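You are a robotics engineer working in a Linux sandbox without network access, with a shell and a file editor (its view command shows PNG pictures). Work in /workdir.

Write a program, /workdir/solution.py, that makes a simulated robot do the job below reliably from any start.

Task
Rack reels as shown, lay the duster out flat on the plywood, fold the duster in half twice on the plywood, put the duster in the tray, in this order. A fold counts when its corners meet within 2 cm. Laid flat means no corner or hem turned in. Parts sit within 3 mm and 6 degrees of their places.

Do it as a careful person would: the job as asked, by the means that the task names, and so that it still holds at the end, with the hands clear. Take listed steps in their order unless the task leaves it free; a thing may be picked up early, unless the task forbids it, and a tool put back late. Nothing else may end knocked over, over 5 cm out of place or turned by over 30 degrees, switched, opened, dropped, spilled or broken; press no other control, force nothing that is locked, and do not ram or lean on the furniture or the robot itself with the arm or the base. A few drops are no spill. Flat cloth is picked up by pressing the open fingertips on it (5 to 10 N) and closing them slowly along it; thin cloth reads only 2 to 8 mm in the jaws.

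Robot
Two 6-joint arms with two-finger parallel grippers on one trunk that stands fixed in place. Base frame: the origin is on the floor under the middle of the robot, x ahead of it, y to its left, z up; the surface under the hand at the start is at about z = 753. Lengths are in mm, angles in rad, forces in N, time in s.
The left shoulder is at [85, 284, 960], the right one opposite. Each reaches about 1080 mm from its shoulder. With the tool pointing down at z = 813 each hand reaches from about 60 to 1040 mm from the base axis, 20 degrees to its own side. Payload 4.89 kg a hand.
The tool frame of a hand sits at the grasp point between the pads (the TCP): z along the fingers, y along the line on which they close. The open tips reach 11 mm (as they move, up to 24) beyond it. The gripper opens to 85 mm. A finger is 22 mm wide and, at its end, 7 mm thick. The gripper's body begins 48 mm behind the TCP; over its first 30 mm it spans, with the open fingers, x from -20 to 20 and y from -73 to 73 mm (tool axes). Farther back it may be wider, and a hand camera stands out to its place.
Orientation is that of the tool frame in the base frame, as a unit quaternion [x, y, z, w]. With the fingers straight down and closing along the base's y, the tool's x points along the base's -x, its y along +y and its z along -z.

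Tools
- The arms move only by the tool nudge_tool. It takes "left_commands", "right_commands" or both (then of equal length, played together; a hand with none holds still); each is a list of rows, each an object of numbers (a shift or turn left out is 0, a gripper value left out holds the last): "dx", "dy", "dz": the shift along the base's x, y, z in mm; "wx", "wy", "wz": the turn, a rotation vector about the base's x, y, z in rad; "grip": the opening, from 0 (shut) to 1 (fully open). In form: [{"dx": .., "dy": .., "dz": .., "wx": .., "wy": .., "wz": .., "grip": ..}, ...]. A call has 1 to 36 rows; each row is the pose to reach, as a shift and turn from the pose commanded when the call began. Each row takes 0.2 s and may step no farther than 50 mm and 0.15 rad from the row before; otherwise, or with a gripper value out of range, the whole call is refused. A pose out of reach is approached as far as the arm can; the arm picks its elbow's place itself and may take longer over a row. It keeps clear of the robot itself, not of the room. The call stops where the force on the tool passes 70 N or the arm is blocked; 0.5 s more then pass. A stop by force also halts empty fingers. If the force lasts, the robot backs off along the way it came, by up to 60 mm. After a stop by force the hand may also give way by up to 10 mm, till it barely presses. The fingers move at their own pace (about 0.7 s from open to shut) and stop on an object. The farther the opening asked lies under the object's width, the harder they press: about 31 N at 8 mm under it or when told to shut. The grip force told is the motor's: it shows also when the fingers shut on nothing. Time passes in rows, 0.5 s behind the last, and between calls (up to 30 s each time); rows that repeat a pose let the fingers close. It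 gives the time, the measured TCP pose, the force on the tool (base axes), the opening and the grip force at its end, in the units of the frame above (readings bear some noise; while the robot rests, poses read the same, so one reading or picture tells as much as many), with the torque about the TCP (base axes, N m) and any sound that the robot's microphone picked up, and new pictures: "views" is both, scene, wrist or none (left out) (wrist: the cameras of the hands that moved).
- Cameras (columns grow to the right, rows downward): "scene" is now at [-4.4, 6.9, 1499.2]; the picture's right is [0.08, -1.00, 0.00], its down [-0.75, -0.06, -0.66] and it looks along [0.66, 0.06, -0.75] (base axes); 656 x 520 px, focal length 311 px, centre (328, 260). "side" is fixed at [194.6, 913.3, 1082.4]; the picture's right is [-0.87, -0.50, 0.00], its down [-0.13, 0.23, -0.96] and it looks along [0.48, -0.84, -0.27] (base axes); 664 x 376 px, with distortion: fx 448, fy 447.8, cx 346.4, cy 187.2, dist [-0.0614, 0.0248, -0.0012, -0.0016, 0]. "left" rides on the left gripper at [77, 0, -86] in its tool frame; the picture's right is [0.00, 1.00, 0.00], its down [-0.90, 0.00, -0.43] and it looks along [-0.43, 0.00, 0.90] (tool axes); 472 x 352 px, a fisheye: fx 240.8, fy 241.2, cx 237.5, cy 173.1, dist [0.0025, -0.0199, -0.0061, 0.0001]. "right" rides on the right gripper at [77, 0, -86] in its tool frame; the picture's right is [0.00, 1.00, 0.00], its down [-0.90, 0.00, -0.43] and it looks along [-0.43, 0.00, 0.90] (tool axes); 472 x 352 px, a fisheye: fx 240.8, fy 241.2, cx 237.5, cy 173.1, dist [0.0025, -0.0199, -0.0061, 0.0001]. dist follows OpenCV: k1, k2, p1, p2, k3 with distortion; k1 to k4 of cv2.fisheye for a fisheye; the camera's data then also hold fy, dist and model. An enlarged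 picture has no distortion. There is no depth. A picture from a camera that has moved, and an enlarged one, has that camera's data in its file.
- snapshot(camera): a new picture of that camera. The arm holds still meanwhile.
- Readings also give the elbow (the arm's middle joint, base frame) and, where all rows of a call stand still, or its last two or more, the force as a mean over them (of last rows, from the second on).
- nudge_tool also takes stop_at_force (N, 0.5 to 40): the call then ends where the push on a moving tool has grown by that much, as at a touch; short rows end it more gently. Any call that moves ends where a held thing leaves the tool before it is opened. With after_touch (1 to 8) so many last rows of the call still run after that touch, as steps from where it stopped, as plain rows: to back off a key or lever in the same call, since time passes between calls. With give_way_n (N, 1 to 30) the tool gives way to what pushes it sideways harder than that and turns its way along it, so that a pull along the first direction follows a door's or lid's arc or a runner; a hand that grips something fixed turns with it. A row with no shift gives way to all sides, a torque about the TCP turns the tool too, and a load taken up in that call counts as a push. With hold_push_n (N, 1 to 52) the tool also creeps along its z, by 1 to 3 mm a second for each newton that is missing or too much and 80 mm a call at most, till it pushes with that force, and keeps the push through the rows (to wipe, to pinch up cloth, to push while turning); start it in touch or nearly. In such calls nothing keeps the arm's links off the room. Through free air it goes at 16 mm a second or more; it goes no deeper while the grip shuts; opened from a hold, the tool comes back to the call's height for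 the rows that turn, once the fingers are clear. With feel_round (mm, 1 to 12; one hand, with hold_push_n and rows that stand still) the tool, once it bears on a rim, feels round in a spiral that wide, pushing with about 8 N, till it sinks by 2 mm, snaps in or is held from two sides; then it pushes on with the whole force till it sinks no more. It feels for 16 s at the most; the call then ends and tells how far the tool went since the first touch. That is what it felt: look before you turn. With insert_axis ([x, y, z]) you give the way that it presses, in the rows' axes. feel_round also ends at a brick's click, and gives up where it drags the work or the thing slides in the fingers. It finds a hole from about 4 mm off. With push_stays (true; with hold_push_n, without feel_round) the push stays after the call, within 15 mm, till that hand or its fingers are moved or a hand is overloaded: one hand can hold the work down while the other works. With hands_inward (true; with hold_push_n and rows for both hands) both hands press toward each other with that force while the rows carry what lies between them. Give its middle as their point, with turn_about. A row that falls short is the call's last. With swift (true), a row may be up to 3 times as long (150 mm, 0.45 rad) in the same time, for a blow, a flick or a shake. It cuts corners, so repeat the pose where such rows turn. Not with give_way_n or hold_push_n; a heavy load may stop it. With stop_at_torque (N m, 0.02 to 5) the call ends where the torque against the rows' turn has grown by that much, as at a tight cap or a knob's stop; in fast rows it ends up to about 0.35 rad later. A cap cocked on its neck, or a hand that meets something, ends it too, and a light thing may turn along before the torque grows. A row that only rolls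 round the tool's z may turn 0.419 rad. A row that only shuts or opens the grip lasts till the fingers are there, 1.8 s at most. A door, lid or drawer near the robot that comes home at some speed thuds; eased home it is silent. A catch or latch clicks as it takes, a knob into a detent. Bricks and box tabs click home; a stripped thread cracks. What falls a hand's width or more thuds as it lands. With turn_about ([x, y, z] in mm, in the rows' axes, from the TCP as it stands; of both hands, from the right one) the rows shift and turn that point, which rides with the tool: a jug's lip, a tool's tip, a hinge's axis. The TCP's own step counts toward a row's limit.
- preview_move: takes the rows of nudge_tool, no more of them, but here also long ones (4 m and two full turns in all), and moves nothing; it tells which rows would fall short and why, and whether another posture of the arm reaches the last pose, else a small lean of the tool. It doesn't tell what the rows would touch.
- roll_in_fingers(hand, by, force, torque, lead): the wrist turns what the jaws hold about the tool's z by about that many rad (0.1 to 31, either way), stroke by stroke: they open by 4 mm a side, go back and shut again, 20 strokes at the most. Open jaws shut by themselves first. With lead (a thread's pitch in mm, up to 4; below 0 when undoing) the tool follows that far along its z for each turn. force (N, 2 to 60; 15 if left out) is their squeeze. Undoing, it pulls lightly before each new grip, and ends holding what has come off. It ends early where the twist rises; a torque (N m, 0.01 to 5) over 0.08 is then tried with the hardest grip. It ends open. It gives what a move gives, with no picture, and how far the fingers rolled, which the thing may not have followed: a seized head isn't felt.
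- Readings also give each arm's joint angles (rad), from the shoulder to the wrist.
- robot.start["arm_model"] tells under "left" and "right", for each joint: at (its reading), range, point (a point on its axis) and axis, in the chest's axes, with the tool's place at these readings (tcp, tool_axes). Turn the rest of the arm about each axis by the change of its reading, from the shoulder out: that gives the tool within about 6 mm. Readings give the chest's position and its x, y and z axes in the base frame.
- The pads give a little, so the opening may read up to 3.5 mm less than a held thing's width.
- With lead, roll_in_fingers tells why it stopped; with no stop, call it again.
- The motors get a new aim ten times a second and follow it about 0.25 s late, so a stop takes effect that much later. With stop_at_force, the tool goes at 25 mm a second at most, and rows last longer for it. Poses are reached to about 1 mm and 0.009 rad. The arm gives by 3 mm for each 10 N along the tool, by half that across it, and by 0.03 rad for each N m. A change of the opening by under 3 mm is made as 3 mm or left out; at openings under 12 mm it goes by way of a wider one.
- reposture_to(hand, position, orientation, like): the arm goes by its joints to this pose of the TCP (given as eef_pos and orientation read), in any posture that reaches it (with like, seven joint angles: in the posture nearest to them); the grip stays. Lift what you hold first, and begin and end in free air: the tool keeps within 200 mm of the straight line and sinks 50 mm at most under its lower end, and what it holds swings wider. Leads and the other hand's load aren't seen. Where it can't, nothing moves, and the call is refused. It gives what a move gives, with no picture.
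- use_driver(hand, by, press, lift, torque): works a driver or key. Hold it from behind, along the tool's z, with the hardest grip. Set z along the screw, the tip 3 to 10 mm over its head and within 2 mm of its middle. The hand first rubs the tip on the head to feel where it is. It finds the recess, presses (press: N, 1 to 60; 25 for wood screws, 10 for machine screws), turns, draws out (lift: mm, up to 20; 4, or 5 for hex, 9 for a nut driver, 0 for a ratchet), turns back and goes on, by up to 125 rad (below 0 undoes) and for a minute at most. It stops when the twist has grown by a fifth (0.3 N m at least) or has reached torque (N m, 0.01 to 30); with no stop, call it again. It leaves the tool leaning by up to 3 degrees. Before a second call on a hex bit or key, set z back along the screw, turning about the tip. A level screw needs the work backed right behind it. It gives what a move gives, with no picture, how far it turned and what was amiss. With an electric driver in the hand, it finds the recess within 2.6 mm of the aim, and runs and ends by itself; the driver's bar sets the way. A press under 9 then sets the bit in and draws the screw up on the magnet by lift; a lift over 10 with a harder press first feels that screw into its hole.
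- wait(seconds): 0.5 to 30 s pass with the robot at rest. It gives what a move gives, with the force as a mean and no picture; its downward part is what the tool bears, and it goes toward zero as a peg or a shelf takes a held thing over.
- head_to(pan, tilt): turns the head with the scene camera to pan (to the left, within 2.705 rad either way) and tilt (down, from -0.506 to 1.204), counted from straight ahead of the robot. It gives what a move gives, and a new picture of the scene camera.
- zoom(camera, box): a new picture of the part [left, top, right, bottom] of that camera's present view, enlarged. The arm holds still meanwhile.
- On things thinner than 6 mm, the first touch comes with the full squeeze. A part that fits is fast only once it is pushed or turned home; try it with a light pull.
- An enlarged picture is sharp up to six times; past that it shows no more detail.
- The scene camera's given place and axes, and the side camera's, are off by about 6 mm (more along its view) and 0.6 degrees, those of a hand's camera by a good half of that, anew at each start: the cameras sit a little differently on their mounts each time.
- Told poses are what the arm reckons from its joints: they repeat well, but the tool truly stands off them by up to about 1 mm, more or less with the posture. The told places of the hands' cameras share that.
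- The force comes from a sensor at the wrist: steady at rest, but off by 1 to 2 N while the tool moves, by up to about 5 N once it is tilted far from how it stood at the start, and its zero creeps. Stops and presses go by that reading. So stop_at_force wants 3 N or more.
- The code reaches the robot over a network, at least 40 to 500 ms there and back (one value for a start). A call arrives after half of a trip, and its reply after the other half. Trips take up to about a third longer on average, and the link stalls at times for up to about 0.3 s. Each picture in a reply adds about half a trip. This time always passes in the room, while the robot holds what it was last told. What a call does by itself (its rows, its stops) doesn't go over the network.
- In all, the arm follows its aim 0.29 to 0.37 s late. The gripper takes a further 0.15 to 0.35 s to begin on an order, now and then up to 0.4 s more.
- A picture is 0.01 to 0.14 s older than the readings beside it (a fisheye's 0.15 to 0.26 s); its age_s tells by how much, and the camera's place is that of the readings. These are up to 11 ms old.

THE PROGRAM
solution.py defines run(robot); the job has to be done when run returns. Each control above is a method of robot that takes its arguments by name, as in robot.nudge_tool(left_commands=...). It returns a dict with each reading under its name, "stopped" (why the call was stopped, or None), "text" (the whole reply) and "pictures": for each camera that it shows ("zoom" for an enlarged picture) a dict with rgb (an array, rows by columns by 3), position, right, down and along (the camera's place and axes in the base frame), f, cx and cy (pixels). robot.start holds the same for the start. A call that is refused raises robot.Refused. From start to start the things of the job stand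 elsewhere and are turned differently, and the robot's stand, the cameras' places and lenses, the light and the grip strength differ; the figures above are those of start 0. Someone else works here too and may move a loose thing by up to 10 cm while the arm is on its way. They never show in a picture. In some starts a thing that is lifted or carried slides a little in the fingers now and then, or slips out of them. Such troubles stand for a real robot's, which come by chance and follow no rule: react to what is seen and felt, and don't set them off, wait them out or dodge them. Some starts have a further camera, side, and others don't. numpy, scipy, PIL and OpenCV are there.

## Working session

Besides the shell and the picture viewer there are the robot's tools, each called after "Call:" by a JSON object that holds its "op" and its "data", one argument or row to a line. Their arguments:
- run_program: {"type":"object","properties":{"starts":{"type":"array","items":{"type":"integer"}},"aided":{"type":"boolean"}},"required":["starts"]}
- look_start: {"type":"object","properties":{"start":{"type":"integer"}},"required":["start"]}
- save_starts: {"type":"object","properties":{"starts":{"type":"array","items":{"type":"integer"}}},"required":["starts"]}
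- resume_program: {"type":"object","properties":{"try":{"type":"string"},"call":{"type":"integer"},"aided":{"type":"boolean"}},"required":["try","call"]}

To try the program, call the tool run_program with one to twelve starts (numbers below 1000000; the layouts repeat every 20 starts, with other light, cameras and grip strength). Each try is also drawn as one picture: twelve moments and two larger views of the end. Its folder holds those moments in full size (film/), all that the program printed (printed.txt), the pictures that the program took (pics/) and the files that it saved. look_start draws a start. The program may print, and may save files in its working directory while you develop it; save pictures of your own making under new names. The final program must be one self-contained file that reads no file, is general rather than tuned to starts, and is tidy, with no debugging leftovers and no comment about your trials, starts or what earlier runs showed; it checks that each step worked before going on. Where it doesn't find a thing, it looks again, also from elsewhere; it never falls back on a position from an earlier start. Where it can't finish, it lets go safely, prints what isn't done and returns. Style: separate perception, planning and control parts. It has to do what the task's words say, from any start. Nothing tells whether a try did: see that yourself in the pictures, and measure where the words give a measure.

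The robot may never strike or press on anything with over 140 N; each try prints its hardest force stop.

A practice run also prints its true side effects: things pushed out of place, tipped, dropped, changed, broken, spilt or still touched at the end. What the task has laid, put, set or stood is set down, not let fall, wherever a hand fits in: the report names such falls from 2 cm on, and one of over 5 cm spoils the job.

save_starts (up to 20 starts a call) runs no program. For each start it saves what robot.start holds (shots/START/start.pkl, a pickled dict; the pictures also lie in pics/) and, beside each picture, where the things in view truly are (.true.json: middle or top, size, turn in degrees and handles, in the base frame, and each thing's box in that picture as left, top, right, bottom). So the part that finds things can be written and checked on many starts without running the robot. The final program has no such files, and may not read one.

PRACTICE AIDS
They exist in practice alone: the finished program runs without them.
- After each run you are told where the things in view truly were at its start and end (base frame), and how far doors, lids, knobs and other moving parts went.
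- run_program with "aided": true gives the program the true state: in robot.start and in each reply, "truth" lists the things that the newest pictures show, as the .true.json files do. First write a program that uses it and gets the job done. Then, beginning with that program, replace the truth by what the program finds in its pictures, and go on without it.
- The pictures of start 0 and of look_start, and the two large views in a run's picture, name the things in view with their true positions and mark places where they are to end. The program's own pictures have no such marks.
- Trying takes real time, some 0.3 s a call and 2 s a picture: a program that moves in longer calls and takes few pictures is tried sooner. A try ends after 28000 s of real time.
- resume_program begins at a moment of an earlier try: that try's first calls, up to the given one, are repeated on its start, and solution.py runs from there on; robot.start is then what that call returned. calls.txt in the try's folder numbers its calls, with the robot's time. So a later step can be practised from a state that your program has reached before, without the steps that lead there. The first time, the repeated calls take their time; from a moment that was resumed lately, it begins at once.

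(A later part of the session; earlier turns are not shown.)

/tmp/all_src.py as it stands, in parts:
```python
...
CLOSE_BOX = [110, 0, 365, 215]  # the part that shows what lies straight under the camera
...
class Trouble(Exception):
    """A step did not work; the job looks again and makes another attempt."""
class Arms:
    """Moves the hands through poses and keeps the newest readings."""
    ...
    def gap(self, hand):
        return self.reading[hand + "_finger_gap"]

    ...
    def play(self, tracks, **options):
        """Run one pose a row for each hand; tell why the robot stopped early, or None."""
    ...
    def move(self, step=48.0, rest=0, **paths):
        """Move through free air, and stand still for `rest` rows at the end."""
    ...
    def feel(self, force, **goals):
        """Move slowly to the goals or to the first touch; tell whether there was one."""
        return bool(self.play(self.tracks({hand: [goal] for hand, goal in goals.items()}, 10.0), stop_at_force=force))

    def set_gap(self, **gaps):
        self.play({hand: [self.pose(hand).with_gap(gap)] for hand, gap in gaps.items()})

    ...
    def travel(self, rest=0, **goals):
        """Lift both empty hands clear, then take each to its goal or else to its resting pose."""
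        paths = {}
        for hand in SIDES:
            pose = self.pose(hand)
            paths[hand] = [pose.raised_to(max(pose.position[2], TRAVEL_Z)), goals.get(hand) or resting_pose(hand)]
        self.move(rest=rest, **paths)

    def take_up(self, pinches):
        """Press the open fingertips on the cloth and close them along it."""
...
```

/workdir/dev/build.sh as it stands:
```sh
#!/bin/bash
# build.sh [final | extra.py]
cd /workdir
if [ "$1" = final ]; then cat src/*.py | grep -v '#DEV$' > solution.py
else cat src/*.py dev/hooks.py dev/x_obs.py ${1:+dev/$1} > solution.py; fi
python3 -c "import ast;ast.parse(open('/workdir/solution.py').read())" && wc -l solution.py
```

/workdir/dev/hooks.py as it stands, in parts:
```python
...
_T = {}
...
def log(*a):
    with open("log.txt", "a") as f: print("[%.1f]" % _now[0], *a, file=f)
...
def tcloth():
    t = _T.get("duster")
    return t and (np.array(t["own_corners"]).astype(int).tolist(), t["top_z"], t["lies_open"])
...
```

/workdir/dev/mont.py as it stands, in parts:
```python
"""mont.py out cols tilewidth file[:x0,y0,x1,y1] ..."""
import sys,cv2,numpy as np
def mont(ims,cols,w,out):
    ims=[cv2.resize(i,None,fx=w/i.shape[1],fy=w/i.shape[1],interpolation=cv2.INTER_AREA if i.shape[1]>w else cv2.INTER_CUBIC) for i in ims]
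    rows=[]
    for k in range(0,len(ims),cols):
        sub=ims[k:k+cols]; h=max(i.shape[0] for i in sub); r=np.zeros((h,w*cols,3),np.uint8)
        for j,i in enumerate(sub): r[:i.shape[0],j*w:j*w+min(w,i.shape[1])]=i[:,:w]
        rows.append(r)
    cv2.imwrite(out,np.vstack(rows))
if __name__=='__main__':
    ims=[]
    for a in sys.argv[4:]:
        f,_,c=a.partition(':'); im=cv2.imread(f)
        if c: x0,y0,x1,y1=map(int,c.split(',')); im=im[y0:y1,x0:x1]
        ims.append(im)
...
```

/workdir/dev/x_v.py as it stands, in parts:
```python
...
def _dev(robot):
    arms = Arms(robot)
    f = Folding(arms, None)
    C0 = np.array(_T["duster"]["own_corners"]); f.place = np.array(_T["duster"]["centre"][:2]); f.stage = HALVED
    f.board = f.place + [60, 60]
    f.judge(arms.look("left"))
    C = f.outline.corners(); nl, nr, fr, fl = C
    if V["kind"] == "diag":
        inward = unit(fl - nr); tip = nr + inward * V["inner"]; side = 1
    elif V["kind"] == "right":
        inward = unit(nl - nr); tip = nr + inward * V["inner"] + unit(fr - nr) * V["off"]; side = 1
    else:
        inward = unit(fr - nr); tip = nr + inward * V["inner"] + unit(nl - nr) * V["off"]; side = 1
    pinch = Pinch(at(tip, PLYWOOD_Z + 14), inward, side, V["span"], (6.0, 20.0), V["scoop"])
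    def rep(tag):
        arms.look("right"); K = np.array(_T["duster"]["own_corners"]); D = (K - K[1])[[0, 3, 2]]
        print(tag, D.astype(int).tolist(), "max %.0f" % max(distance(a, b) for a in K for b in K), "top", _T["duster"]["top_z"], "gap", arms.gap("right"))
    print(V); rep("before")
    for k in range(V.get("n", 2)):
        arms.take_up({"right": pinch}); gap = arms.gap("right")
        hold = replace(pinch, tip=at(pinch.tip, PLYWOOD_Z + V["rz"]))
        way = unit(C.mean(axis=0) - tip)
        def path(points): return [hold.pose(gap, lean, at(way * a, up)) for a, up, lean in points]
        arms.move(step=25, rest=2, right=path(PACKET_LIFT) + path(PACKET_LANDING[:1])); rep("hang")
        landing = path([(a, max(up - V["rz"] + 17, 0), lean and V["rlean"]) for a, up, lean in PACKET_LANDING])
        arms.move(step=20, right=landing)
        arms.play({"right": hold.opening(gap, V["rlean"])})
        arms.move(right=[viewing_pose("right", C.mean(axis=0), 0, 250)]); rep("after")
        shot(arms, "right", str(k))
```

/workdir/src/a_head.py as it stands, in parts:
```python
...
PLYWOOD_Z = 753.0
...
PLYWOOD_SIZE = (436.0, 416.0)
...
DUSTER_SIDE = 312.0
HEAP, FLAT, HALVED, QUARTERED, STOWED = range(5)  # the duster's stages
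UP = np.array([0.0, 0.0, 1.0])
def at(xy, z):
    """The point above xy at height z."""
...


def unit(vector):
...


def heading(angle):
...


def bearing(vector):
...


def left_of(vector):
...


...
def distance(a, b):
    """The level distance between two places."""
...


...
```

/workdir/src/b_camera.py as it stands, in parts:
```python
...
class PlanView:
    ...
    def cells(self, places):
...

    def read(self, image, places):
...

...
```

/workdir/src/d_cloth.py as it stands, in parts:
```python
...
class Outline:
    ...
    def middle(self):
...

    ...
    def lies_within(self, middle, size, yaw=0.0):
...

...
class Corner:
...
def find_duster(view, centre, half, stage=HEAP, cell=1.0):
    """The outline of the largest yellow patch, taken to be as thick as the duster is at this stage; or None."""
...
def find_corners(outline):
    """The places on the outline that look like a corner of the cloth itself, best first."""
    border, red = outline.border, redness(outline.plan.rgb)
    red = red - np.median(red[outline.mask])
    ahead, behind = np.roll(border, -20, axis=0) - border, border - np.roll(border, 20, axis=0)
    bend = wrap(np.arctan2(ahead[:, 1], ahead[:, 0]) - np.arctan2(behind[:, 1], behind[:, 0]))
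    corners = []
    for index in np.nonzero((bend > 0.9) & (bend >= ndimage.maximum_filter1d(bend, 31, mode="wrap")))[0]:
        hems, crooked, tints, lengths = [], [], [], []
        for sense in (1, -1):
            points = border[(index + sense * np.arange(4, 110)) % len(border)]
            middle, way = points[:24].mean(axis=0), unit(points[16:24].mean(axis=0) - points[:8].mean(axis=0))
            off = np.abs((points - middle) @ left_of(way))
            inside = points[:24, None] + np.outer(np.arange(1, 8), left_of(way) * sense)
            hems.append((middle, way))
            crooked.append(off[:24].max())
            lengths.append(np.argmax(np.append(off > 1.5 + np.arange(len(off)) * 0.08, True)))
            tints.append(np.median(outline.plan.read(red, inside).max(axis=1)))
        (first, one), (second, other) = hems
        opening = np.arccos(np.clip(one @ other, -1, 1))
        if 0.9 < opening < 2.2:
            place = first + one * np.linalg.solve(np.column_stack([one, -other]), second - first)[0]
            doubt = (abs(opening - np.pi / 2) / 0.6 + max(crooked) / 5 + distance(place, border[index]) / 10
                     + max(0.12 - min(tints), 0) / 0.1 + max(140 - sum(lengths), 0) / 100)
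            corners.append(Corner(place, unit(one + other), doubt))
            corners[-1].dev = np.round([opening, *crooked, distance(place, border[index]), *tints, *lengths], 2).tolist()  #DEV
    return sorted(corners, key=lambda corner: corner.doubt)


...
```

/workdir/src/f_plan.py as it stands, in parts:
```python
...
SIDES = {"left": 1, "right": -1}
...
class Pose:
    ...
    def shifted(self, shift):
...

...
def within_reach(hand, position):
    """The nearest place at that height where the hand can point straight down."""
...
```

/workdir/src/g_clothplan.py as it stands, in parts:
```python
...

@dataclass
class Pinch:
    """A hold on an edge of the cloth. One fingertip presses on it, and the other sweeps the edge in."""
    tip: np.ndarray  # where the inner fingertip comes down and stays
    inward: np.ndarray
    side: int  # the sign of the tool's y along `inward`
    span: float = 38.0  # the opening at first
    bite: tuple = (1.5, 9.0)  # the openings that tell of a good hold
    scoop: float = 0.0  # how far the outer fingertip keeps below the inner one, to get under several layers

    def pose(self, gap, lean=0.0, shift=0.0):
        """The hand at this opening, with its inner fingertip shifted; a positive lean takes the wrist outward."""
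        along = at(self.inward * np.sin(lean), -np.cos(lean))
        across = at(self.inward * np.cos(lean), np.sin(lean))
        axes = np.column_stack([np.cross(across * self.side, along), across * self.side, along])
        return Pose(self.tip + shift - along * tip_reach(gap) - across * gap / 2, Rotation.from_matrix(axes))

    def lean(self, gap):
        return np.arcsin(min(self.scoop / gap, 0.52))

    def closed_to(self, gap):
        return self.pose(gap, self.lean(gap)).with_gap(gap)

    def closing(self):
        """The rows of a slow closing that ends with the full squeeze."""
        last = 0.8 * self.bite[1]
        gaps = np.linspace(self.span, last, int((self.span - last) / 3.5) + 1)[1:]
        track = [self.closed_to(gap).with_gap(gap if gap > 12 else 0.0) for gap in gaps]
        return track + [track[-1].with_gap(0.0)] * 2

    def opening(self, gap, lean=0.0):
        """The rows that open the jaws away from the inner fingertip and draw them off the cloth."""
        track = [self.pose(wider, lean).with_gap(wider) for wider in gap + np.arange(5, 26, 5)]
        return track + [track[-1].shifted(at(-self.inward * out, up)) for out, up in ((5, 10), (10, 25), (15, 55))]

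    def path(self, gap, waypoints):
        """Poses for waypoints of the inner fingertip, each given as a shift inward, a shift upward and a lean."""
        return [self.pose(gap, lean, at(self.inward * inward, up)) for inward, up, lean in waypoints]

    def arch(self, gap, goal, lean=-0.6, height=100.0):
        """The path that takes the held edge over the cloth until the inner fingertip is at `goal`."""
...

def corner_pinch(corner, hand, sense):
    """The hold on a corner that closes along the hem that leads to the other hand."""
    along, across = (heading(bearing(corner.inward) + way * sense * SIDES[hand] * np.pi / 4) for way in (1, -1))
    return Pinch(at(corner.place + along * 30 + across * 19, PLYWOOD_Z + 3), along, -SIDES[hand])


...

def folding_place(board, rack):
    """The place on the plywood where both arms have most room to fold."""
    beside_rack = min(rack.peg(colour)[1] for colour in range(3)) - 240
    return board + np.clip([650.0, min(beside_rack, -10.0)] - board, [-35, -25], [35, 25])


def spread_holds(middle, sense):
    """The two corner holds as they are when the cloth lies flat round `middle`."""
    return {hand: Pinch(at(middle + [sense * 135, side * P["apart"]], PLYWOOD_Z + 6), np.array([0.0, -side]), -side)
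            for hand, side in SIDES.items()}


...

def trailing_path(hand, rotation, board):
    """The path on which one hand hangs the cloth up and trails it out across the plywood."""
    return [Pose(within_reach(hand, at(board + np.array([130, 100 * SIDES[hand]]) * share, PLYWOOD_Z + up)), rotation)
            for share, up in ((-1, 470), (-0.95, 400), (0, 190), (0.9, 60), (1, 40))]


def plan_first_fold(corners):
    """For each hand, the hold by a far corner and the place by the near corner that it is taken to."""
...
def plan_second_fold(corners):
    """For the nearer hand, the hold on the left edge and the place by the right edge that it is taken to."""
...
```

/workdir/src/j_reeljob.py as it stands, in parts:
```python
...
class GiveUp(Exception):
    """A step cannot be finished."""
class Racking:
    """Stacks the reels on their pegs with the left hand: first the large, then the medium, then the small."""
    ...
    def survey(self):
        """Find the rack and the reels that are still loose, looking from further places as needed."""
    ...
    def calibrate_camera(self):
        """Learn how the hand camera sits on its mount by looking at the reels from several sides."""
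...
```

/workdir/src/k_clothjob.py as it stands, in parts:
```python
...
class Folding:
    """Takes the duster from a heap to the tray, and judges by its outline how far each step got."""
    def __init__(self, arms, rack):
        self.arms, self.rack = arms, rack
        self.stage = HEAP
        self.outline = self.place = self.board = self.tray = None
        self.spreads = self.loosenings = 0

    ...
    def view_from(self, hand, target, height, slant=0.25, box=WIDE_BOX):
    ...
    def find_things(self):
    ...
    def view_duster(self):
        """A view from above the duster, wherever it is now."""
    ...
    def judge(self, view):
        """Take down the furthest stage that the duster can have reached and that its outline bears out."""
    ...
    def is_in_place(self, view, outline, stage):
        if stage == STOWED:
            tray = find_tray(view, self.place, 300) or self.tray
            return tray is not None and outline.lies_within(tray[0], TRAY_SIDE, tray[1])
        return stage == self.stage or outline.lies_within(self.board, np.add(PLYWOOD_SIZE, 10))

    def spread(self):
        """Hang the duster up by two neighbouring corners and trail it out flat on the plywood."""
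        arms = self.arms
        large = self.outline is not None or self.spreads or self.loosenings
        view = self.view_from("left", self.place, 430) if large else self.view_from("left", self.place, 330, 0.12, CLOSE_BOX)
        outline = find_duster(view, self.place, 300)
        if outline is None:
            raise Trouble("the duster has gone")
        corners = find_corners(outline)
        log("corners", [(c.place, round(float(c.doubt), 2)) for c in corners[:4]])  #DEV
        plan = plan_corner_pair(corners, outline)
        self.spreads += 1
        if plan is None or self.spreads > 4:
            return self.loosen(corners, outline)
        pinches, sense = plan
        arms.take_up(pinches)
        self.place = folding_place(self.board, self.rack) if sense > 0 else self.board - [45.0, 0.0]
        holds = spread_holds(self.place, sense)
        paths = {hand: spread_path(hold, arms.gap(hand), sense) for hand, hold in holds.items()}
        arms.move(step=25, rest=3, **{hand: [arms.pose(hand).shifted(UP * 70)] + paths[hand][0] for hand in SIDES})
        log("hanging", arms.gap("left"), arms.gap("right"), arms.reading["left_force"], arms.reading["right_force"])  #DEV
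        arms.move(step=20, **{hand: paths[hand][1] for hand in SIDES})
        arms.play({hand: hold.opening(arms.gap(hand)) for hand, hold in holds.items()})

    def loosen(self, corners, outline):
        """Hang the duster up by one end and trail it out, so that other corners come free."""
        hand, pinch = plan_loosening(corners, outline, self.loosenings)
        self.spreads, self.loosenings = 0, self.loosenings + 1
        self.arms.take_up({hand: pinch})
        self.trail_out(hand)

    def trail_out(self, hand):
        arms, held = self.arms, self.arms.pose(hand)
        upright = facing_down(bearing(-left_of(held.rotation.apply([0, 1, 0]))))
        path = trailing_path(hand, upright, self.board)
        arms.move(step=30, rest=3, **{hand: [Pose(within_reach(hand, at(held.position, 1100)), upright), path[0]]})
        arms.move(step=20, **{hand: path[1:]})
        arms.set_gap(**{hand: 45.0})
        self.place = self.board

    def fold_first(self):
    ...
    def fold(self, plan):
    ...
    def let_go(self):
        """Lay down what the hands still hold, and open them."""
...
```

Call:
{"op": "resume_program", "data": {
  "try": "035_start29",
  "call": 20,
  "aided": true
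}}

```text
start 29: the program ran to its end; ended at 405 s after 160 calls; force stops 0; side effects: none; picture: runs/036_start29/film.png
truly, at the start (base frame, mm): reel rack middle [771.0, 270.0, 795.0], turned 99.0 degrees; large red reel middle [666.0, 289.0, 762.0], turned -89.0 degrees; large green reel middle [630.0, 215.0, 762.0], turned -85.0 degrees; large blue reel middle [665.0, 391.0, 762.0], turned -104.0 degrees; medium red reel middle [551.0, 210.0, 762.0], turned -167.0 degrees; medium green reel middle [576.0, 380.0, 762.0], turned -90.0 degrees; medium blue reel middle [474.0, 438.0, 762.0], turned -160.0 degrees; small red reel middle [543.0, 441.0, 762.0], turned 73.0 degrees; small green reel middle [598.0, 285.0, 762.0], turned -49.0 degrees; small blue reel middle [485.0, 229.0, 762.0], turned -67.0 degrees; duster middle [637.0, -82.0, 771.0], its own corners [[573.0, -51.0, 756.0], [613.0, -161.0, 756.0], [718.0, -189.0, 756.0], [599.0, 39.0, 756.0]], 34% lying open; plywood top [655.0, -60.0, 753.0], turned -90.0 degrees; tray top [578.0, -402.0, 754.0], turned -90.0 degrees; tray middle [578.0, -402.0, 765.0], turned -90.0 degrees
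truly, at the end (base frame, mm): reel rack middle [771.0, 271.0, 795.0], turned 99.0 degrees; large red reel middle [783.0, 196.0, 771.0], turned -81.0 degrees; large green reel middle [772.0, 271.0, 771.0], turned -80.0 degrees; large blue reel middle [759.0, 346.0, 771.0], turned -81.0 degrees; medium red reel middle [784.0, 196.0, 795.0], turned -171.0 degrees; medium green reel middle [772.0, 271.0, 795.0], turned -81.0 degrees; medium blue reel middle [759.0, 346.0, 795.0], turned -172.0 degrees; small red reel middle [784.0, 196.0, 819.0], turned 98.0 degrees; small green reel middle [772.0, 271.0, 819.0], turned -79.0 degrees; small blue reel middle [759.0, 346.0, 819.0], turned -81.0 degrees; duster middle [569.0, -400.0, 767.0], its own corners [[499.0, -471.0, 777.0], [503.0, -476.0, 757.0], [500.0, -485.0, 762.0], [498.0, -483.0, 770.0]], 27% lying open; plywood top [655.0, -60.0, 753.0], turned -90.0 degrees; tray top [578.0, -402.0, 754.0], turned -90.0 degrees; tray middle [578.0, -402.0, 765.0], turned -90.0 degrees; plug middle [716.0, -545.0, 768.0], turned 67.0 degrees; wire coil middle [778.0, -548.0, 800.0], turned -83.0 degrees
```

```bash
cd /workdir && grep -E "TROUBLE|seated|survey" runs/036_start29/log.txt | cut -c1-150 | head -5; python3 dev/sum.py 036 | cut -c1-120; ls runs | grep -E "^02[03]"
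```

```text
[57.8] survey [600. 320.] Rack(middle=array([771.4, 268.2]), axis=-1.417547149252244, levels=[0, 0, 1]) [(0, 0), (0, 1), (0, 2), (1, 0), (1, 1), (1, 2
[88.0] seated 0.2 0.92 true -81.0 99.0
[111.7] seated -0.4 0.92 true -80.0 99.0
[135.3] seated -0.0 0.90 true -81.0 99.0
[159.4] seated 0.6 0.88 true -172.0 99.0
== 036_start29
 | things [645.4 -76.5] [655.4 -60.5] err [ 0.4 -0.5]
[287.1] after step 0: open 0.34 top 811 | 1 0.339 [132.7 208.1 105.3 192.2] [252.6 209.4] F c[0.3, 0.81, 3.05] | p[1, -1
[320.4] after step 0: open 1.0 top 762 | 1 1.023 [314.6 312.2 307.8 311.3] [438.8 442.3] T | p[0, 0] g[5.1, 5.1]
[345.2] after step 1: open 0.51 top 770 miss L [-5, -9] R [4, -6] | 2 0.509 [315.6 145.1 315.6 154. ] [346.1 352.3] T | 
[368.6] after step 2: open 0.27 top 784 [[-3, 6], [-4, -4], [3, -5]] MAX 13 | 3 0.247 [153.7 147. 146.9 153.3] [210.5 21
[404.6] after step 3: open 0.27 top 787 [[-4, 5], [-5, -7], [-3, -9]] MAX 14 | 4 0.260 [161.3 155.7 143. 151.6] [215.7 2
020_start11
020_start12
020_start15
020_start16
020_start19
020_start2
020_start6
020_start7
023_start1
023_start11
023_start12
023_start15
023_start16
023_start4
023_start6
023_start8
```

```bash
cd /workdir && cp -r src /workdir/dev/src_036 && python3 - <<'EOF'
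p='src/d_cloth.py'; s=open(p).read()
s=s.replace('''    """The places on the outline that look like a corner of the cloth itself, best first."""''','''    """The points of the outline, first those that look most like a corner of the cloth itself."""''')
s=s.replace('''            corners[-1].dev = np.round([opening, *crooked, distance(place, border[index]), *tints, *lengths], 2).tolist()  #DEV
''','''        if not 0.9 < opening < 2.2 or doubt > NO_CORNER:
            pass
''')
a=s.index('        if 0.9 < opening < 2.2:'); b=s.index('    return sorted(corners, key=lambda corner: corner.doubt)')
s=s[:a]+'''        options = [Corner(border[index], unit(behind[index] * -1 + ahead[index]), 2.0 + abs(bend[index] - 2.3))]
        if 0.9 < opening < 2.2:
            place = first + one * np.linalg.solve(np.column_stack([one, -other]), second - first)[0]
            doubt = (abs(opening - np.pi / 2) / 0.6 + max(crooked) / 5 + distance(place, border[index]) / 10
                     + max(0.12 - min(tints), 0) / 0.1 + max(140 - sum(lengths), 0) / 100)
            options.append(Corner(place, unit(one + other), doubt))
        corners.append(min(options, key=lambda corner: corner.doubt))
'''+s[b:]
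s=s.replace('unit(behind[index] * -1 + ahead[index])','unit(ahead[index] - behind[index])')
s=s.replace('(bend > 0.9) & (bend >=','(bend > 0.7) & (bend >=')
open(p,'w').write(s)

p='src/g_clothplan.py'; s=open(p).read()
a=s.index('def corner_pinch'); b=s.index('def folding_place')
s=s[:a]+'''@dataclass
class Spread:
    """Two holds to hang the cloth up by."""
    pinches: dict
    sense: float  # which way along x the cloth is trailed out
    sure: bool  # whether these are two neighbouring corners
    cost: float


def corner_pinch(corner, hand, sense):
    """The hold on a corner that closes along the hem that leads to the other hand."""
    along, across = (heading(bearing(corner.inward) + way * sense * SIDES[hand] * np.pi / 4) for way in (1, -1))
    return Pinch(at(corner.place + along * 30 + across * 19, PLYWOOD_Z + 3), along, -SIDES[hand])


def end_pinch(end, hand):
    """The hold on any point of the outline."""
    return Pinch(at(end.place + end.inward * 40, PLYWOOD_Z + 6), end.inward, -SIDES[hand], 46.0, (1.5, 18.0))


def wrist_turn(pinch):
    return abs(bearing(-left_of(pinch.inward * pinch.side)))


def can_take(hand, pinch):
    return wrist_turn(pinch) < 2 and distance(within_reach(hand, pinch.tip + UP * 140), pinch.tip) < 1


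def plan_spreads(corners, outline):
    """The ways to hang the cloth up by two points of its outline, best first."""
    spreads = []
    for pair in itertools.combinations(corners, 2):
        right, left = sorted(pair, key=lambda corner: corner.place[1])
        chord, length = unit(left.place - right.place), distance(left.place, right.place)
        sense = np.sign((outline.middle - left.place) @ left_of(chord))
        ends = {"left": left, "right": right}
        pinches = {hand: corner_pinch(end, hand, sense) if end.doubt < 1.5 else end_pinch(end, hand)
                   for hand, end in ends.items()}
        if length > 170 and chord[1] > 0.3 and all(itertools.starmap(can_take, pinches.items())):
            sure = max(left.doubt, right.doubt) < 1.5 and 210 < length < DUSTER_SIDE + 20
            cost = (left.doubt + right.doubt + 0.2 * max(map(wrist_turn, pinches.values())) - 0.4 * sense
                    + abs(length - 290) / 80)
            spreads.append(Spread(pinches, sense, sure, cost))
    return sorted(spreads, key=lambda spread: (not spread.sure, spread.cost))


'''+s[b:]
a=s.index('def spread_holds'); b=s.index('def trailing_path')
s=s[:a]+'''def spread_holds(middle, sense, apart):
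    """The two holds, `apart` from each other, as they are when the cloth lies flat round `middle`."""
    return {hand: Pinch(at(middle + [sense * 135, side * apart / 2], PLYWOOD_Z + 6), np.array([0.0, -side]), -side)
            for hand, side in SIDES.items()}


def spread_path(hold, gap, sense):
    """The hand's places while the cloth is hung up (the first two) and trailed out to the flat hold."""
    return [hold.pose(gap, shift=np.array([-sense * back, 0, up])) for back, up in (
        (170, 322), (375, 296), (345, 268), (270, 248), (180, 175), (90, 85), (30, 24), (0, 0))]


def plan_loosening(corners, count):
    """A hold for one hand on a cloth that two hands cannot take; each count gives another."""
    holds = [(hand, replace(end_pinch(corner, hand), side=side)) for corner in corners
             for hand, side in itertools.product(sorted(SIDES, key=lambda h: -SIDES[h] * corner.place[1]), (1, -1))]
    holds = [(hand, pinch) for hand, pinch in holds if can_take(hand, pinch) and wrist_turn(pinch) <= np.pi / 2]
    return holds[count % len(holds)] if holds else None


'''+s[b:]
open(p,'w').write(s)

p='src/k_clothjob.py'; s=open(p).read()
a=s.index('    def spread(self)'); b=s.index('    def trail_out')
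s=s[:a]+'''    def spread(self):
        """Hang the duster up by two corners, or else by two other ends, and trail it out on the plywood."""
        arms = self.arms
        view = self.view_from("left", self.place, *((430,) if self.spreads else (330, 0.12, CLOSE_BOX)))
        outline = find_duster(view, self.place, 330)
        if outline is None:
            raise Trouble("the duster has gone")
        corners = find_corners(outline)
        plans = plan_spreads(corners, outline)
        log("corners", [(c.place, round(float(c.doubt), 2)) for c in corners[:6]])  #DEV
        if "_dbg" in globals(): _dbg(outline, corners, plans[self.misses:])  #DEV
        self.spreads += 1
        self.misses += 1
        if self.misses > len(plans):
            return self.loosen(corners)
        plan = plans[self.misses - 1]
        arms.take_up(plan.pinches)
        self.misses = 0
        self.place = folding_place(self.board, self.rack)
        if plan.sense < 0:
            self.place[0] = 555.0  # as far out as the hands can begin to trail it toward the robot
        lift = {hand: [arms.pose(hand).shifted(UP * 70)] for hand in SIDES}
        apart = 266.0
        if not plan.sure:
            apart = self.stretch(plan, lift)
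        holds = spread_holds(self.place, plan.sense, apart)
        paths = {hand: spread_path(hold, arms.gap(hand), plan.sense) for hand, hold in holds.items()}
        arms.move(step=25, rest=3, **{hand: (lift[hand] if plan.sure else []) + paths[hand][:2] for hand in SIDES})
        log("hanging", arms.gap("left"), arms.gap("right"), arms.reading["left_force"], arms.reading["right_force"], apart)  #DEV
        arms.move(step=20, **{hand: paths[hand][2:] for hand in SIDES})
        arms.play({hand: hold.opening(arms.gap(hand)) for hand, hold in holds.items()})

    def stretch(self, plan, lift):
        """Hang the duster up and draw the hands apart until it is taut; tell how far apart they are to stay."""
        arms = self.arms

        def hanging(apart):
            return {hand: spread_path(hold, arms.gap(hand), plan.sense)[0]
                    for hand, hold in spread_holds(self.place, plan.sense, apart).items()}

        slack = min(distance(*(pinch.tip for pinch in plan.pinches.values())) - 20, 300)
        arms.move(step=25, rest=2, **{hand: lift[hand] + [pose] for hand, pose in hanging(slack).items()})
        arms.feel(3, **hanging(320))
        return distance(arms.pose("left").position, arms.pose("right").position) - 20

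    def loosen(self, corners):
        """Hang the duster up by one end and trail it out, so that other corners come free."""
        plan = plan_loosening(corners, self.spreads)
        if plan is None:
            raise GiveUp("the duster is out of reach")
        hand, pinch = plan
        self.misses = 0
        self.arms.take_up({hand: pinch})
        self.trail_out(hand)

'''+s[b:]
s=s.replace('self.spreads = self.loosenings = 0','self.spreads = 0\n        self.misses = 0  # spreads in a row in which the fingers took no hold')
s=s.replace('''        return stage == self.stage or outline.lies_within(self.board, np.add(PLYWOOD_SIZE, 10))''','''        if stage == self.stage:
            return True
        room_to_fold = stage != FLAT or outline.middle[0] > folding_place(self.board, self.rack)[0] - 22
        return room_to_fold and outline.lies_within(self.board, np.add(PLYWOOD_SIZE, 10))''')
open(p,'w').write(s)
EOF
cat > dev/x_heap.py <<'EOF'
_tiles = []
def _dbg(outline, corners, plans):
    im = np.clip(outline.plan.rgb, 0, 255).astype(np.uint8).copy(); c = lambda p: tuple(int(v) for v in outline.plan.cells(p))
    for k in corners:
        cv2.circle(im, c(k.place), 6, (0, 0, 255), 2); cv2.putText(im, "%.1f" % k.doubt, c(k.place - k.inward * 25), 0, 0.8, (0, 0, 255), 2)
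    if "duster" in _T:
        for i, p in enumerate(_T["duster"]["own_corners"]): cv2.putText(im, "ABCD"[i], c(np.array(p[:2]) + [-8, 8]), 0, 0.8, (255, 0, 255), 2)
    if plans:
        for p in plans[0].pinches.values(): cv2.line(im, c(p.tip), c(p.tip[:2] - p.inward * p.span), (0, 160, 0), 6)
        cv2.putText(im, "%d s%d %s" % (len(_tiles), plans[0].sense, "sure" if plans[0].sure else ""), (60, 90), 0, 1.1, (255, 255, 255), 3)
    _tiles.append(cv2.resize(im[50:-50, 50:-50], (230, 230), interpolation=cv2.INTER_AREA))
    cv2.imwrite("tiles.png", np.hstack(_tiles + [_tiles[0] * 0] * (8 - len(_tiles)))[..., ::-1])
def _dev(robot):
    arms = Arms(robot)
    arms.travel(left=arms.pose("left"))
    r = Racking(arms); r.survey(); r.calibrate_camera()
    f = Folding(arms, r.rack); f.find_things()
    kind = KINDS[int(abs(_T["large red reel"]["centre"][0]) + abs(_T["large red reel"]["centre"][1])) % len(KINDS)]
    log("KIND", kind)
    view = f.view_from("left", f.place, 330, 0.12, CLOSE_BOX); o = find_duster(view, f.place, 300)
    plan = plan_spreads(find_corners(o), o)[0]
    if kind in "AB":
        arms.take_up(plan.pinches)
        holds = spread_holds(folding_place(f.board, f.rack), 1, 266)
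        arms.move(step=25, rest=2, **{h: [arms.pose(h).shifted(UP * 70), spread_path(holds[h], 5, 1)[0]] for h in SIDES})
        if kind == "A": arms.set_gap(right=50.0)
        else: arms.set_gap(right=50.0, left=50.0)
        f.let_go(); f.spreads = 1
    else:
        f.spread(); f.judge(f.view_duster()); _tiles.clear()
        p = plan_first_fold(f.outline.corners())
        if kind == "C": f.fold({"left": p["left"]})
        else:
            f.fold(p); f.judge(f.view_duster())
            f.fold({h: (a, b + [25, 35, 0]) for h, (a, b) in plan_second_fold(f.outline.corners()).items()})
    f.judge(f.view_duster()); log("SPOILT", robot.n, f.stage)
    for k in range(8):
        try: f.spread()
        except Trouble as t: log("TROUBLE", t); f.let_go()
        f.judge(f.view_duster())
        if f.stage == FLAT: break
    log("RESULT", kind, k + 1, f.stage, tcloth()[2])
KINDS = "ABCD"
EOF
dev/build.sh x_heap.py; python3 - <<'EOF'
for s,(x,y) in {1:(711,413),2:(729,441),3:(680,416),4:(606,436),5:(641,426),6:(445,281),7:(625,305),8:(485,346),9:(666,289),10:(715,450),11:(716,294),12:(551,244),13:(624,399),15:(685,343),16:(576,286),18:(597,285)}.items(): print(s,"ABCD"[(x+y)%4],end='; ')
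EOF
```

```text
1590 solution.py
1 A; 2 C; 3 A; 4 C; 5 D; 6 C; 7 C; 8 D; 9 D; 10 B; 11 C; 12 D; 13 D; 15 A; 16 C; 18 C; 
```

Call:
{"op": "run_program", "data": {
  "starts": [1,15,10,2,7,5],
  "aided": true
}}

```text
start 1: the program ran to its end; ended at 123 s after 43 calls; force stops 0; side effects: duster on the floor; picture: runs/037_start1/film.png
truly, at the start (base frame, mm): reel rack middle [817.0, 403.0, 795.0], turned -89.0 degrees; large red reel middle [711.0, 413.0, 762.0], turned -96.0 degrees; large green reel middle [688.0, 304.0, 762.0], turned -95.0 degrees; large blue reel middle [711.0, 508.0, 762.0], turned 17.0 degrees; medium red reel middle [590.0, 290.0, 762.0], turned 56.0 degrees; medium green reel middle [637.0, 400.0, 762.0], turned -84.0 degrees; medium blue reel middle [518.0, 312.0, 762.0], turned -92.0 degrees; small red reel middle [567.0, 420.0, 762.0], turned -157.0 degrees; small green reel middle [568.0, 528.0, 762.0], turned 112.0 degrees; small blue reel middle [462.0, 388.0, 762.0], turned -178.0 degrees; duster middle [661.0, -16.0, 770.0], its own corners [[626.0, 27.0, 756.0], [612.0, -80.0, 756.0], [713.0, -141.0, 757.0], [686.0, 120.0, 757.0]], 37% lying open; plywood top [655.0, 40.0, 753.0], turned -90.0 degrees; tray top [566.0, -339.0, 754.0], turned -87.0 degrees; tray middle [566.0, -339.0, 765.0], turned -87.0 degrees; shard middle [808.0, -326.0, 757.0], turned 147.0 degrees; shard middle [783.0, -366.0, 754.0], turned 168.0 degrees
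truly, at the end (base frame, mm): reel rack middle [817.0, 403.0, 795.0], turned -89.0 degrees; large red reel middle [711.0, 413.0, 762.0], turned -96.0 degrees; large green reel middle [688.0, 304.0, 762.0], turned -95.0 degrees; large blue reel middle [711.0, 508.0, 762.0], turned 17.0 degrees; medium red reel middle [590.0, 290.0, 762.0], turned 56.0 degrees; medium green reel middle [637.0, 400.0, 762.0], turned -84.0 degrees; medium blue reel middle [518.0, 312.0, 762.0], turned -92.0 degrees; small red reel middle [567.0, 420.0, 762.0], turned -157.0 degrees; small green reel middle [568.0, 528.0, 762.0], turned 112.0 degrees; small blue reel middle [462.0, 388.0, 762.0], turned -178.0 degrees; duster middle [429.0, 17.0, 18.0], its own corners [[467.0, 194.0, 3.0], [381.0, -7.0, 2.0], [439.0, -72.0, 3.0], [467.0, -22.0, 3.0]], 37% lying open; plywood top [655.0, 40.0, 753.0], turned -90.0 degrees; tray top [566.0, -339.0, 754.0], turned -87.0 degrees; tray middle [566.0, -339.0, 765.0], turned -87.0 degrees; plug middle [716.0, -445.0, 768.0], turned 67.0 degrees; wire coil middle [778.0, -448.0, 800.0], turned -83.0 degrees
ster
    view = self.view_from("right" if in_tray else "left", self.place, 430)
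  File "solution.py", line 1280, in view_from
    self.arms.travel(rest=2, **{hand: viewing_pose(hand, target, 0.0, height, slant).with_gap(OPEN)})
    ~~~~~~~~~~~~~~~~^^^^^^^^^^^^^^^^^^^^^^^^^^^^^^^^^^^^^^^^^^^^^^^^^^^^^^^^^^^^^^^^^^^^^^^^^^^^^^^^^
  File "solution.py", line 972, in travel
    self.move(rest=rest, **paths)
    ~~~~~~~~~^^^^^^^^^^^^^^^^^^^^
  File "solution.py", line 952, in move
    raise Trouble(f"the {hand} hand did not reach its place")
<run_path>.Trouble: the left hand did not reach its place

start 15: the program ran to its end; ended at 283 s after 120 calls; force stops 0; side effects: none; picture: runs/037_start15/film.png
truly, at the start (base frame, mm): reel rack middle [863.0, 323.0, 795.0], turned 85.0 degrees; large red reel middle [685.0, 343.0, 762.0], turned -86.0 degrees; large green reel middle [757.0, 299.0, 762.0], turned -92.0 degrees; large blue reel middle [763.0, 394.0, 762.0], turned -98.0 degrees; medium red reel middle [589.0, 258.0, 762.0], turned -91.0 degrees; medium green reel middle [615.0, 425.0, 762.0], turned -97.0 degrees; medium blue reel middle [733.0, 484.0, 762.0], turned 30.0 degrees; small red reel middle [526.0, 468.0, 762.0], turned -5.0 degrees; small green reel middle [571.0, 358.0, 762.0], turned -5.0 degrees; small blue reel middle [517.0, 257.0, 762.0], turned -120.0 degrees; duster middle [696.0, 4.0, 773.0], its own corners [[638.0, 37.0, 756.0], [669.0, -71.0, 756.0], [788.0, -90.0, 756.0], [646.0, 118.0, 756.0]], 33% lying open; plywood top [705.0, -10.0, 753.0], turned -90.0 degrees; tray top [611.0, -356.0, 754.0], turned -89.0 degrees; tray middle [611.0, -356.0, 765.0], turned -89.0 degrees
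truly, at the end (base frame, mm): reel rack middle [863.0, 323.0, 795.0], turned 85.0 degrees; large red reel middle [685.0, 343.0, 762.0], turned -86.0 degrees; large green reel middle [757.0, 299.0, 762.0], turned -92.0 degrees; large blue reel middle [763.0, 394.0, 762.0], turned -98.0 degrees; medium red reel middle [589.0, 258.0, 762.0], turned -91.0 degrees; medium green reel middle [615.0, 425.0, 762.0], turned -97.0 degrees; medium blue reel middle [733.0, 484.0, 762.0], turned 30.0 degrees; small red reel middle [526.0, 468.0, 762.0], turned -5.0 degrees; small green reel middle [571.0, 358.0, 762.0], turned -5.0 degrees; small blue reel middle [517.0, 257.0, 762.0], turned -120.0 degrees; duster middle [688.0, 0.0, 767.0], its own corners [[689.0, 44.0, 764.0], [595.0, 21.0, 756.0], [682.0, 114.0, 770.0], [839.0, -125.0, 771.0]], 39% lying open; plywood top [705.0, -10.0, 753.0], turned -90.0 degrees; tray top [611.0, -356.0, 754.0], turned -89.0 degrees; tray middle [611.0, -356.0, 765.0], turned -89.0 degrees; plug middle [766.0, -495.0, 768.0], turned 67.0 degrees

start 10: the program ran to its end; ended at 98 s after 39 calls; force stops 0; side effects: none; picture: runs/037_start10/film.png
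truly, at the start (base frame, mm): reel rack middle [863.0, 461.0, 795.0], turned -88.0 degrees; large red reel middle [715.0, 450.0, 762.0], turned 114.0 degrees; large green reel middle [730.0, 363.0, 762.0], turned -81.0 degrees; large blue reel middle [708.0, 530.0, 762.0], turned -90.0 degrees; medium red reel middle [640.0, 325.0, 762.0], turned 98.0 degrees; medium green reel middle [629.0, 515.0, 762.0], turned -86.0 degrees; medium blue reel middle [596.0, 403.0, 762.0], turned -126.0 degrees; small red reel middle [561.0, 504.0, 762.0], turned -135.0 degrees; small green reel middle [715.0, 596.0, 762.0], turned 148.0 degrees; small blue reel middle [506.0, 349.0, 762.0], turned -164.0 degrees; duster middle [697.0, 126.0, 770.0], its own corners [[642.0, 155.0, 756.0], [659.0, 43.0, 756.0], [787.0, 7.0, 756.0], [703.0, 269.0, 757.0]], 39% lying open; plywood top [705.0, 90.0, 753.0], turned -90.0 degrees; tray top [628.0, -252.0, 754.0], turned -90.0 degrees
truly, at the end (base frame, mm): reel rack middle [863.0, 461.0, 795.0], turned -88.0 degrees; large red reel middle [715.0, 450.0, 762.0], turned 114.0 degrees; large green reel middle [730.0, 363.0, 762.0], turned -81.0 degrees; large blue reel middle [708.0, 530.0, 762.0], turned -90.0 degrees; medium red reel middle [640.0, 325.0, 762.0], turned 98.0 degrees; medium green reel middle [629.0, 515.0, 762.0], turned -86.0 degrees; medium blue reel middle [596.0, 403.0, 762.0], turned -126.0 degrees; small red reel middle [561.0, 504.0, 762.0], turned -135.0 degrees; small green reel middle [715.0, 596.0, 762.0], turned 148.0 degrees; small blue reel middle [506.0, 349.0, 762.0], turned -164.0 degrees; duster middle [668.0, 63.0, 756.0], its own corners [[515.0, 221.0, 762.0], [512.0, -98.0, 759.0],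 [825.0, -92.0, 756.0], [822.0, 222.0, 757.0]], 99% lying open; plywood top [705.0, 90.0, 753.0], turned -90.0 degrees; tray top [628.0, -252.0, 754.0], turned -90.0 degrees; tray middle [628.0, -252.0, 765.0], turned -90.0 degrees

start 2: the program ran to its end; ended at 282 s after 116 calls; force stops 0; side effects: duster on the floor; picture: runs/037_start2/film.png
truly, at the start (base frame, mm): reel rack middle [839.0, 442.0, 795.0], turned -86.0 degrees; large red reel middle [729.0, 441.0, 762.0], turned -90.0 degrees; large green reel middle [710.0, 355.0, 762.0], turned -88.0 degrees; large blue reel middle [729.0, 540.0, 762.0], turned -77.0 degrees; medium red reel middle [555.0, 321.0, 764.0], turned 141.0 degrees; medium green reel middle [610.0, 566.0, 762.0], turned -7.0 degrees; medium blue reel middle [619.0, 463.0, 762.0], turned -75.0 degrees; small red reel middle [537.0, 562.0, 762.0], turned -83.0 degrees; small green reel middle [538.0, 485.0, 762.0], turned 32.0 degrees; small blue reel middle [529.0, 390.0, 762.0], turned -67.0 degrees; duster middle [719.0, 56.0, 771.0], its own corners [[683.0, 93.0, 756.0], [662.0, -6.0, 756.0], [779.0, -77.0, 757.0], [744.0, 188.0, 757.0]], 37% lying open; plywood top [705.0, 90.0, 753.0], turned -90.0 degrees; tray top [628.0, -252.0, 754.0], turned -90.0 degrees; tray middle [628.0, -252.0, 765.0], turned -90.0 degrees
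truly, at the end (base frame, mm): reel rack middle [839.0, 442.0, 795.0], turned -86.0 degrees; large red reel middle [729.0, 441.0, 762.0], turned -90.0 degrees; large green reel middle [710.0, 355.0, 762.0], turned -88.0 degrees; large blue reel middle [729.0, 540.0, 762.0], turned -77.0 degrees; medium red reel middle [555.0, 321.0, 764.0], turned 141.0 degrees; medium green reel middle [610.0, 566.0, 762.0], turned -7.0 degrees; medium blue reel middle [619.0, 463.0, 762.0], turned -75.0 degrees; small red reel middle [537.0, 562.0, 762.0], turned -83.0 degrees; small green reel middle [538.0, 485.0, 762.0], turned 32.0 degrees; small blue reel middle [529.0, 390.0, 762.0], turned -67.0 degrees; duster middle [490.0, 30.0, 10.0], its own corners [[565.0, 32.0, 18.0], [518.0, -177.0, 4.0], [437.0, -59.0, 12.0], [443.0, 237.0, 3.0]], 44% lying open; plywood top [705.0, 90.0, 753.0], turned -90.0 degrees; tray top [628.0, -252.0, 754.0], turned -90.0 degrees; tray middle [628.0, -252.0, 765.0], turned -90.0 degrees
Traceback (most recent call last):
  File "solution.py", line 1521, in run
    try: _dev(_Spy(robot))
         ~~~~^^^^^^^^^^^^^
  File "solution.py", line 1587, in _dev
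    f.judge(f.view_duster())
            ~~~~~~~~~~~~~^^
  File "solution.py", line 1318, in view_duster
    raise GiveUp("the duster is not to be seen from above")
<run_path>.GiveUp: the duster is not to be seen from above

start 7: the program ran to its end; ended at 146 s after 61 calls; force stops 0; side effects: none; picture: runs/037_start7/film.png
truly, at the start (base frame, mm): reel rack middle [743.0, 297.0, 795.0], turned 88.0 degrees; large red reel middle [625.0, 305.0, 762.0], turned -119.0 degrees; large green reel middle [584.0, 200.0, 762.0], turned -57.0 degrees; large blue reel middle [636.0, 417.0, 762.0], turned -7.0 degrees; medium red reel middle [472.0, 404.0, 762.0], turned -54.0 degrees; medium green reel middle [543.0, 439.0, 762.0], turned -96.0 degrees; medium blue reel middle [841.0, 285.0, 762.0], turned 47.0 degrees; small red reel middle [550.0, 315.0, 762.0], turned -114.0 degrees; small green reel middle [485.0, 244.0, 762.0], turned 23.0 degrees; small blue reel middle [494.0, 167.0, 763.0], turned -39.0 degrees; duster middle [711.0, -9.0, 771.0], its own corners [[673.0, 35.0, 756.0], [668.0, -77.0, 759.0], [769.0, -127.0, 757.0], [720.0, 129.0, 757.0]], 36% lying open; plywood top [655.0, -60.0, 753.0], turned -90.0 degrees; tray top [563.0, -404.0, 754.0], turned -88.0 degrees; tray middle [563.0, -404.0, 765.0], turned -88.0 degrees; leaflet middle [997.0, 193.0, 883.0], turned -90.0 degrees
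truly, at the end (base frame, mm): reel rack middle [743.0, 297.0, 795.0], turned 88.0 degrees; large red reel middle [625.0, 305.0, 762.0], turned -119.0 degrees; large green reel middle [584.0, 200.0, 762.0], turned -57.0 degrees; large blue reel middle [636.0, 417.0, 762.0], turned -7.0 degrees; medium red reel middle [472.0, 404.0, 762.0], turned -54.0 degrees; medium green reel middle [543.0, 439.0, 762.0], turned -96.0 degrees; medium blue reel middle [841.0, 285.0, 762.0], turned 47.0 degrees; small red reel middle [550.0, 315.0, 762.0], turned -114.0 degrees; small green reel middle [485.0, 244.0, 762.0], turned 23.0 degrees; small blue reel middle [494.0, 167.0, 763.0], turned -39.0 degrees; duster middle [652.0, -39.0, 756.0], its own corners [[504.0, -202.0, 760.0], [817.0, -190.0, 756.0], [806.0, 116.0, 756.0], [490.0, 116.0, 758.0]], 100% lying open; plywood top [655.0, -60.0, 753.0], turned -90.0 degrees; tray top [563.0, -404.0, 754.0], turned -88.0 degrees; tray middle [563.0, -404.0, 765.0], turned -88.0 degrees; plug middle [716.0, -545.0, 768.0], turned 67.0 degrees; wire coil middle [778.0, -548.0, 800.0], turned -83.0 degrees

start 5: the program ran to its end; ended at 328 s after 141 calls; force stops 0; side effects: none; picture: runs/037_start5/film.png
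truly, at the start (base frame, mm): reel rack middle [753.0, 402.0, 795.0], turned -94.0 degrees; large red reel middle [641.0, 426.0, 762.0], turned -72.0 degrees; large green reel middle [620.0, 327.0, 762.0], turned -79.0 degrees; large blue reel middle [634.0, 522.0, 762.0], turned 55.0 degrees; medium red reel middle [510.0, 314.0, 762.0], turned -3.0 degrees; medium green reel middle [451.0, 465.0, 762.0], turned -84.0 degrees; medium blue reel middle [433.0, 535.0, 762.0], turned 21.0 degrees; small red reel middle [530.0, 420.0, 762.0], turned -31.0 degrees; small green reel middle [530.0, 482.0, 762.0], turned 163.0 degrees; small blue reel middle [440.0, 363.0, 762.0], turned -61.0 degrees; duster middle [650.0, 16.0, 770.0], its own corners [[617.0, 61.0, 756.0], [594.0, -44.0, 756.0], [702.0, -116.0, 757.0], [686.0, 147.0, 758.0]], 38% lying open; plywood top [605.0, 40.0, 753.0], turned -90.0 degrees; tray top [522.0, -309.0, 754.0], turned -87.0 degrees; tray middle [522.0, -309.0, 765.0], turned -87.0 degrees
truly, at the end (base frame, mm): reel rack middle [753.0, 402.0, 795.0], turned -94.0 degrees; large red reel middle [641.0, 426.0, 762.0], turned -72.0 degrees; large green reel middle [620.0, 327.0, 762.0], turned -79.0 degrees; large blue reel middle [634.0, 522.0, 762.0], turned 55.0 degrees; medium red reel middle [510.0, 314.0, 762.0], turned -3.0 degrees; medium green reel middle [451.0, 465.0, 762.0], turned -84.0 degrees; medium blue reel middle [433.0, 535.0, 762.0], turned 21.0 degrees; small red reel middle [530.0, 420.0, 762.0], turned -31.0 degrees; small green reel middle [530.0, 482.0, 762.0], turned 163.0 degrees; small blue reel middle [440.0, 363.0, 762.0], turned -61.0 degrees; duster middle [469.0, 17.0, 761.0], its own corners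 [[587.0, -22.0, 756.0], [402.0, 232.0, 764.0], [627.0, 47.0, 757.0], [428.0, -166.0, 796.0]], 54% lying open; plywood top [605.0, 40.0, 753.0], turned -90.0 degrees; tray top [439.0, -268.0, 756.0], turned -89.0 degrees; plug middle [666.0, -445.0, 768.0], turned 67.0 degrees; tray middle [439.0, -268.0, 767.0], turned -89.0 degrees; wire coil middle [728.0, -448.0, 800.0], turned -83.0 degrees
```

```bash
cd /workdir && cat > dev/heapsum.sh <<'EOF'
cd /workdir; for d in runs/$1_start*; do echo "$d $(grep -hE "KIND|SPOILT|RESULT|TROUBLE|Error|GiveUp" $d/log.txt | cut -d' ' -f2- | cut -c1-70 | tr '\n' ';') open: $(grep TRUE $d/log.txt | sed -E 's/.*, ([0-9.]+)\)$/\1/' | tr '\n' ' ')"; done
python3 dev/mont.py dev/o.png 1 1840 runs/$1_start*/tiles.png
EOF
bash dev/heapsum.sh 037
```

```text
runs/037_start1 KIND A;SPOILT 30 0;TROUBLE the left hand did not reach its place; open: 0.37 0.52 
runs/037_start10 KIND B;SPOILT 28 0;RESULT B 1 1 0.99; open: 0.39 0.45 0.99 
runs/037_start15 KIND A;SPOILT 31 0;TROUBLE a move was cut short: stopped in row 4 (left hand): the held t;TROUBLE a move was refused: give rows for one hand, or as many for the;TROUBLE a move was refused: give rows for one hand, or as many for the;TROUBLE a move was refused: give rows for one hand, or as many for the;TROUBLE a move was refused: give rows for one hand, or as many for the;TROUBLE a move was refused: give rows for one hand, or as many for the;RESULT A 8 0 0.39; open: 0.33 0.52 0.36 0.46 0.48 0.48 0.48 0.49 0.39 0.39 
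runs/037_start2 KIND C;SPOILT 37 0;TROUBLE a move was refused: give rows for one hand, or as many for the;TROUBLE a move was refused: give rows for one hand, or as many for the;TROUBLE a move was refused: give rows for one hand, or as many for the;TROUBLE a move was refused: give rows for one hand, or as many for the;   raise GiveUp("the duster is not to be seen from above");the duster is not to be seen from above; open: 0.37 0.99 0.62 0.41 0.41 0.41 0.41 0.41 
runs/037_start5 KIND D;SPOILT 46 3;TROUBLE a move was refused: give rows for one hand, or as many for the;TROUBLE a move was refused: give rows for one hand, or as many for the;TROUBLE a move was refused: give rows for one hand, or as many for the;TROUBLE a move was refused: give rows for one hand, or as many for the;TROUBLE the fingers did not take up the cloth as planned;RESULT D 8 0 0.54; open: 0.38 1.0 0.51 0.29 0.31 0.65 0.65 0.65 0.66 0.66 0.66 0.54 
runs/037_start7 KIND C;SPOILT 37 0;RESULT C 2 1 1.0; open: 0.36 0.99 0.61 0.56 1.0 
```

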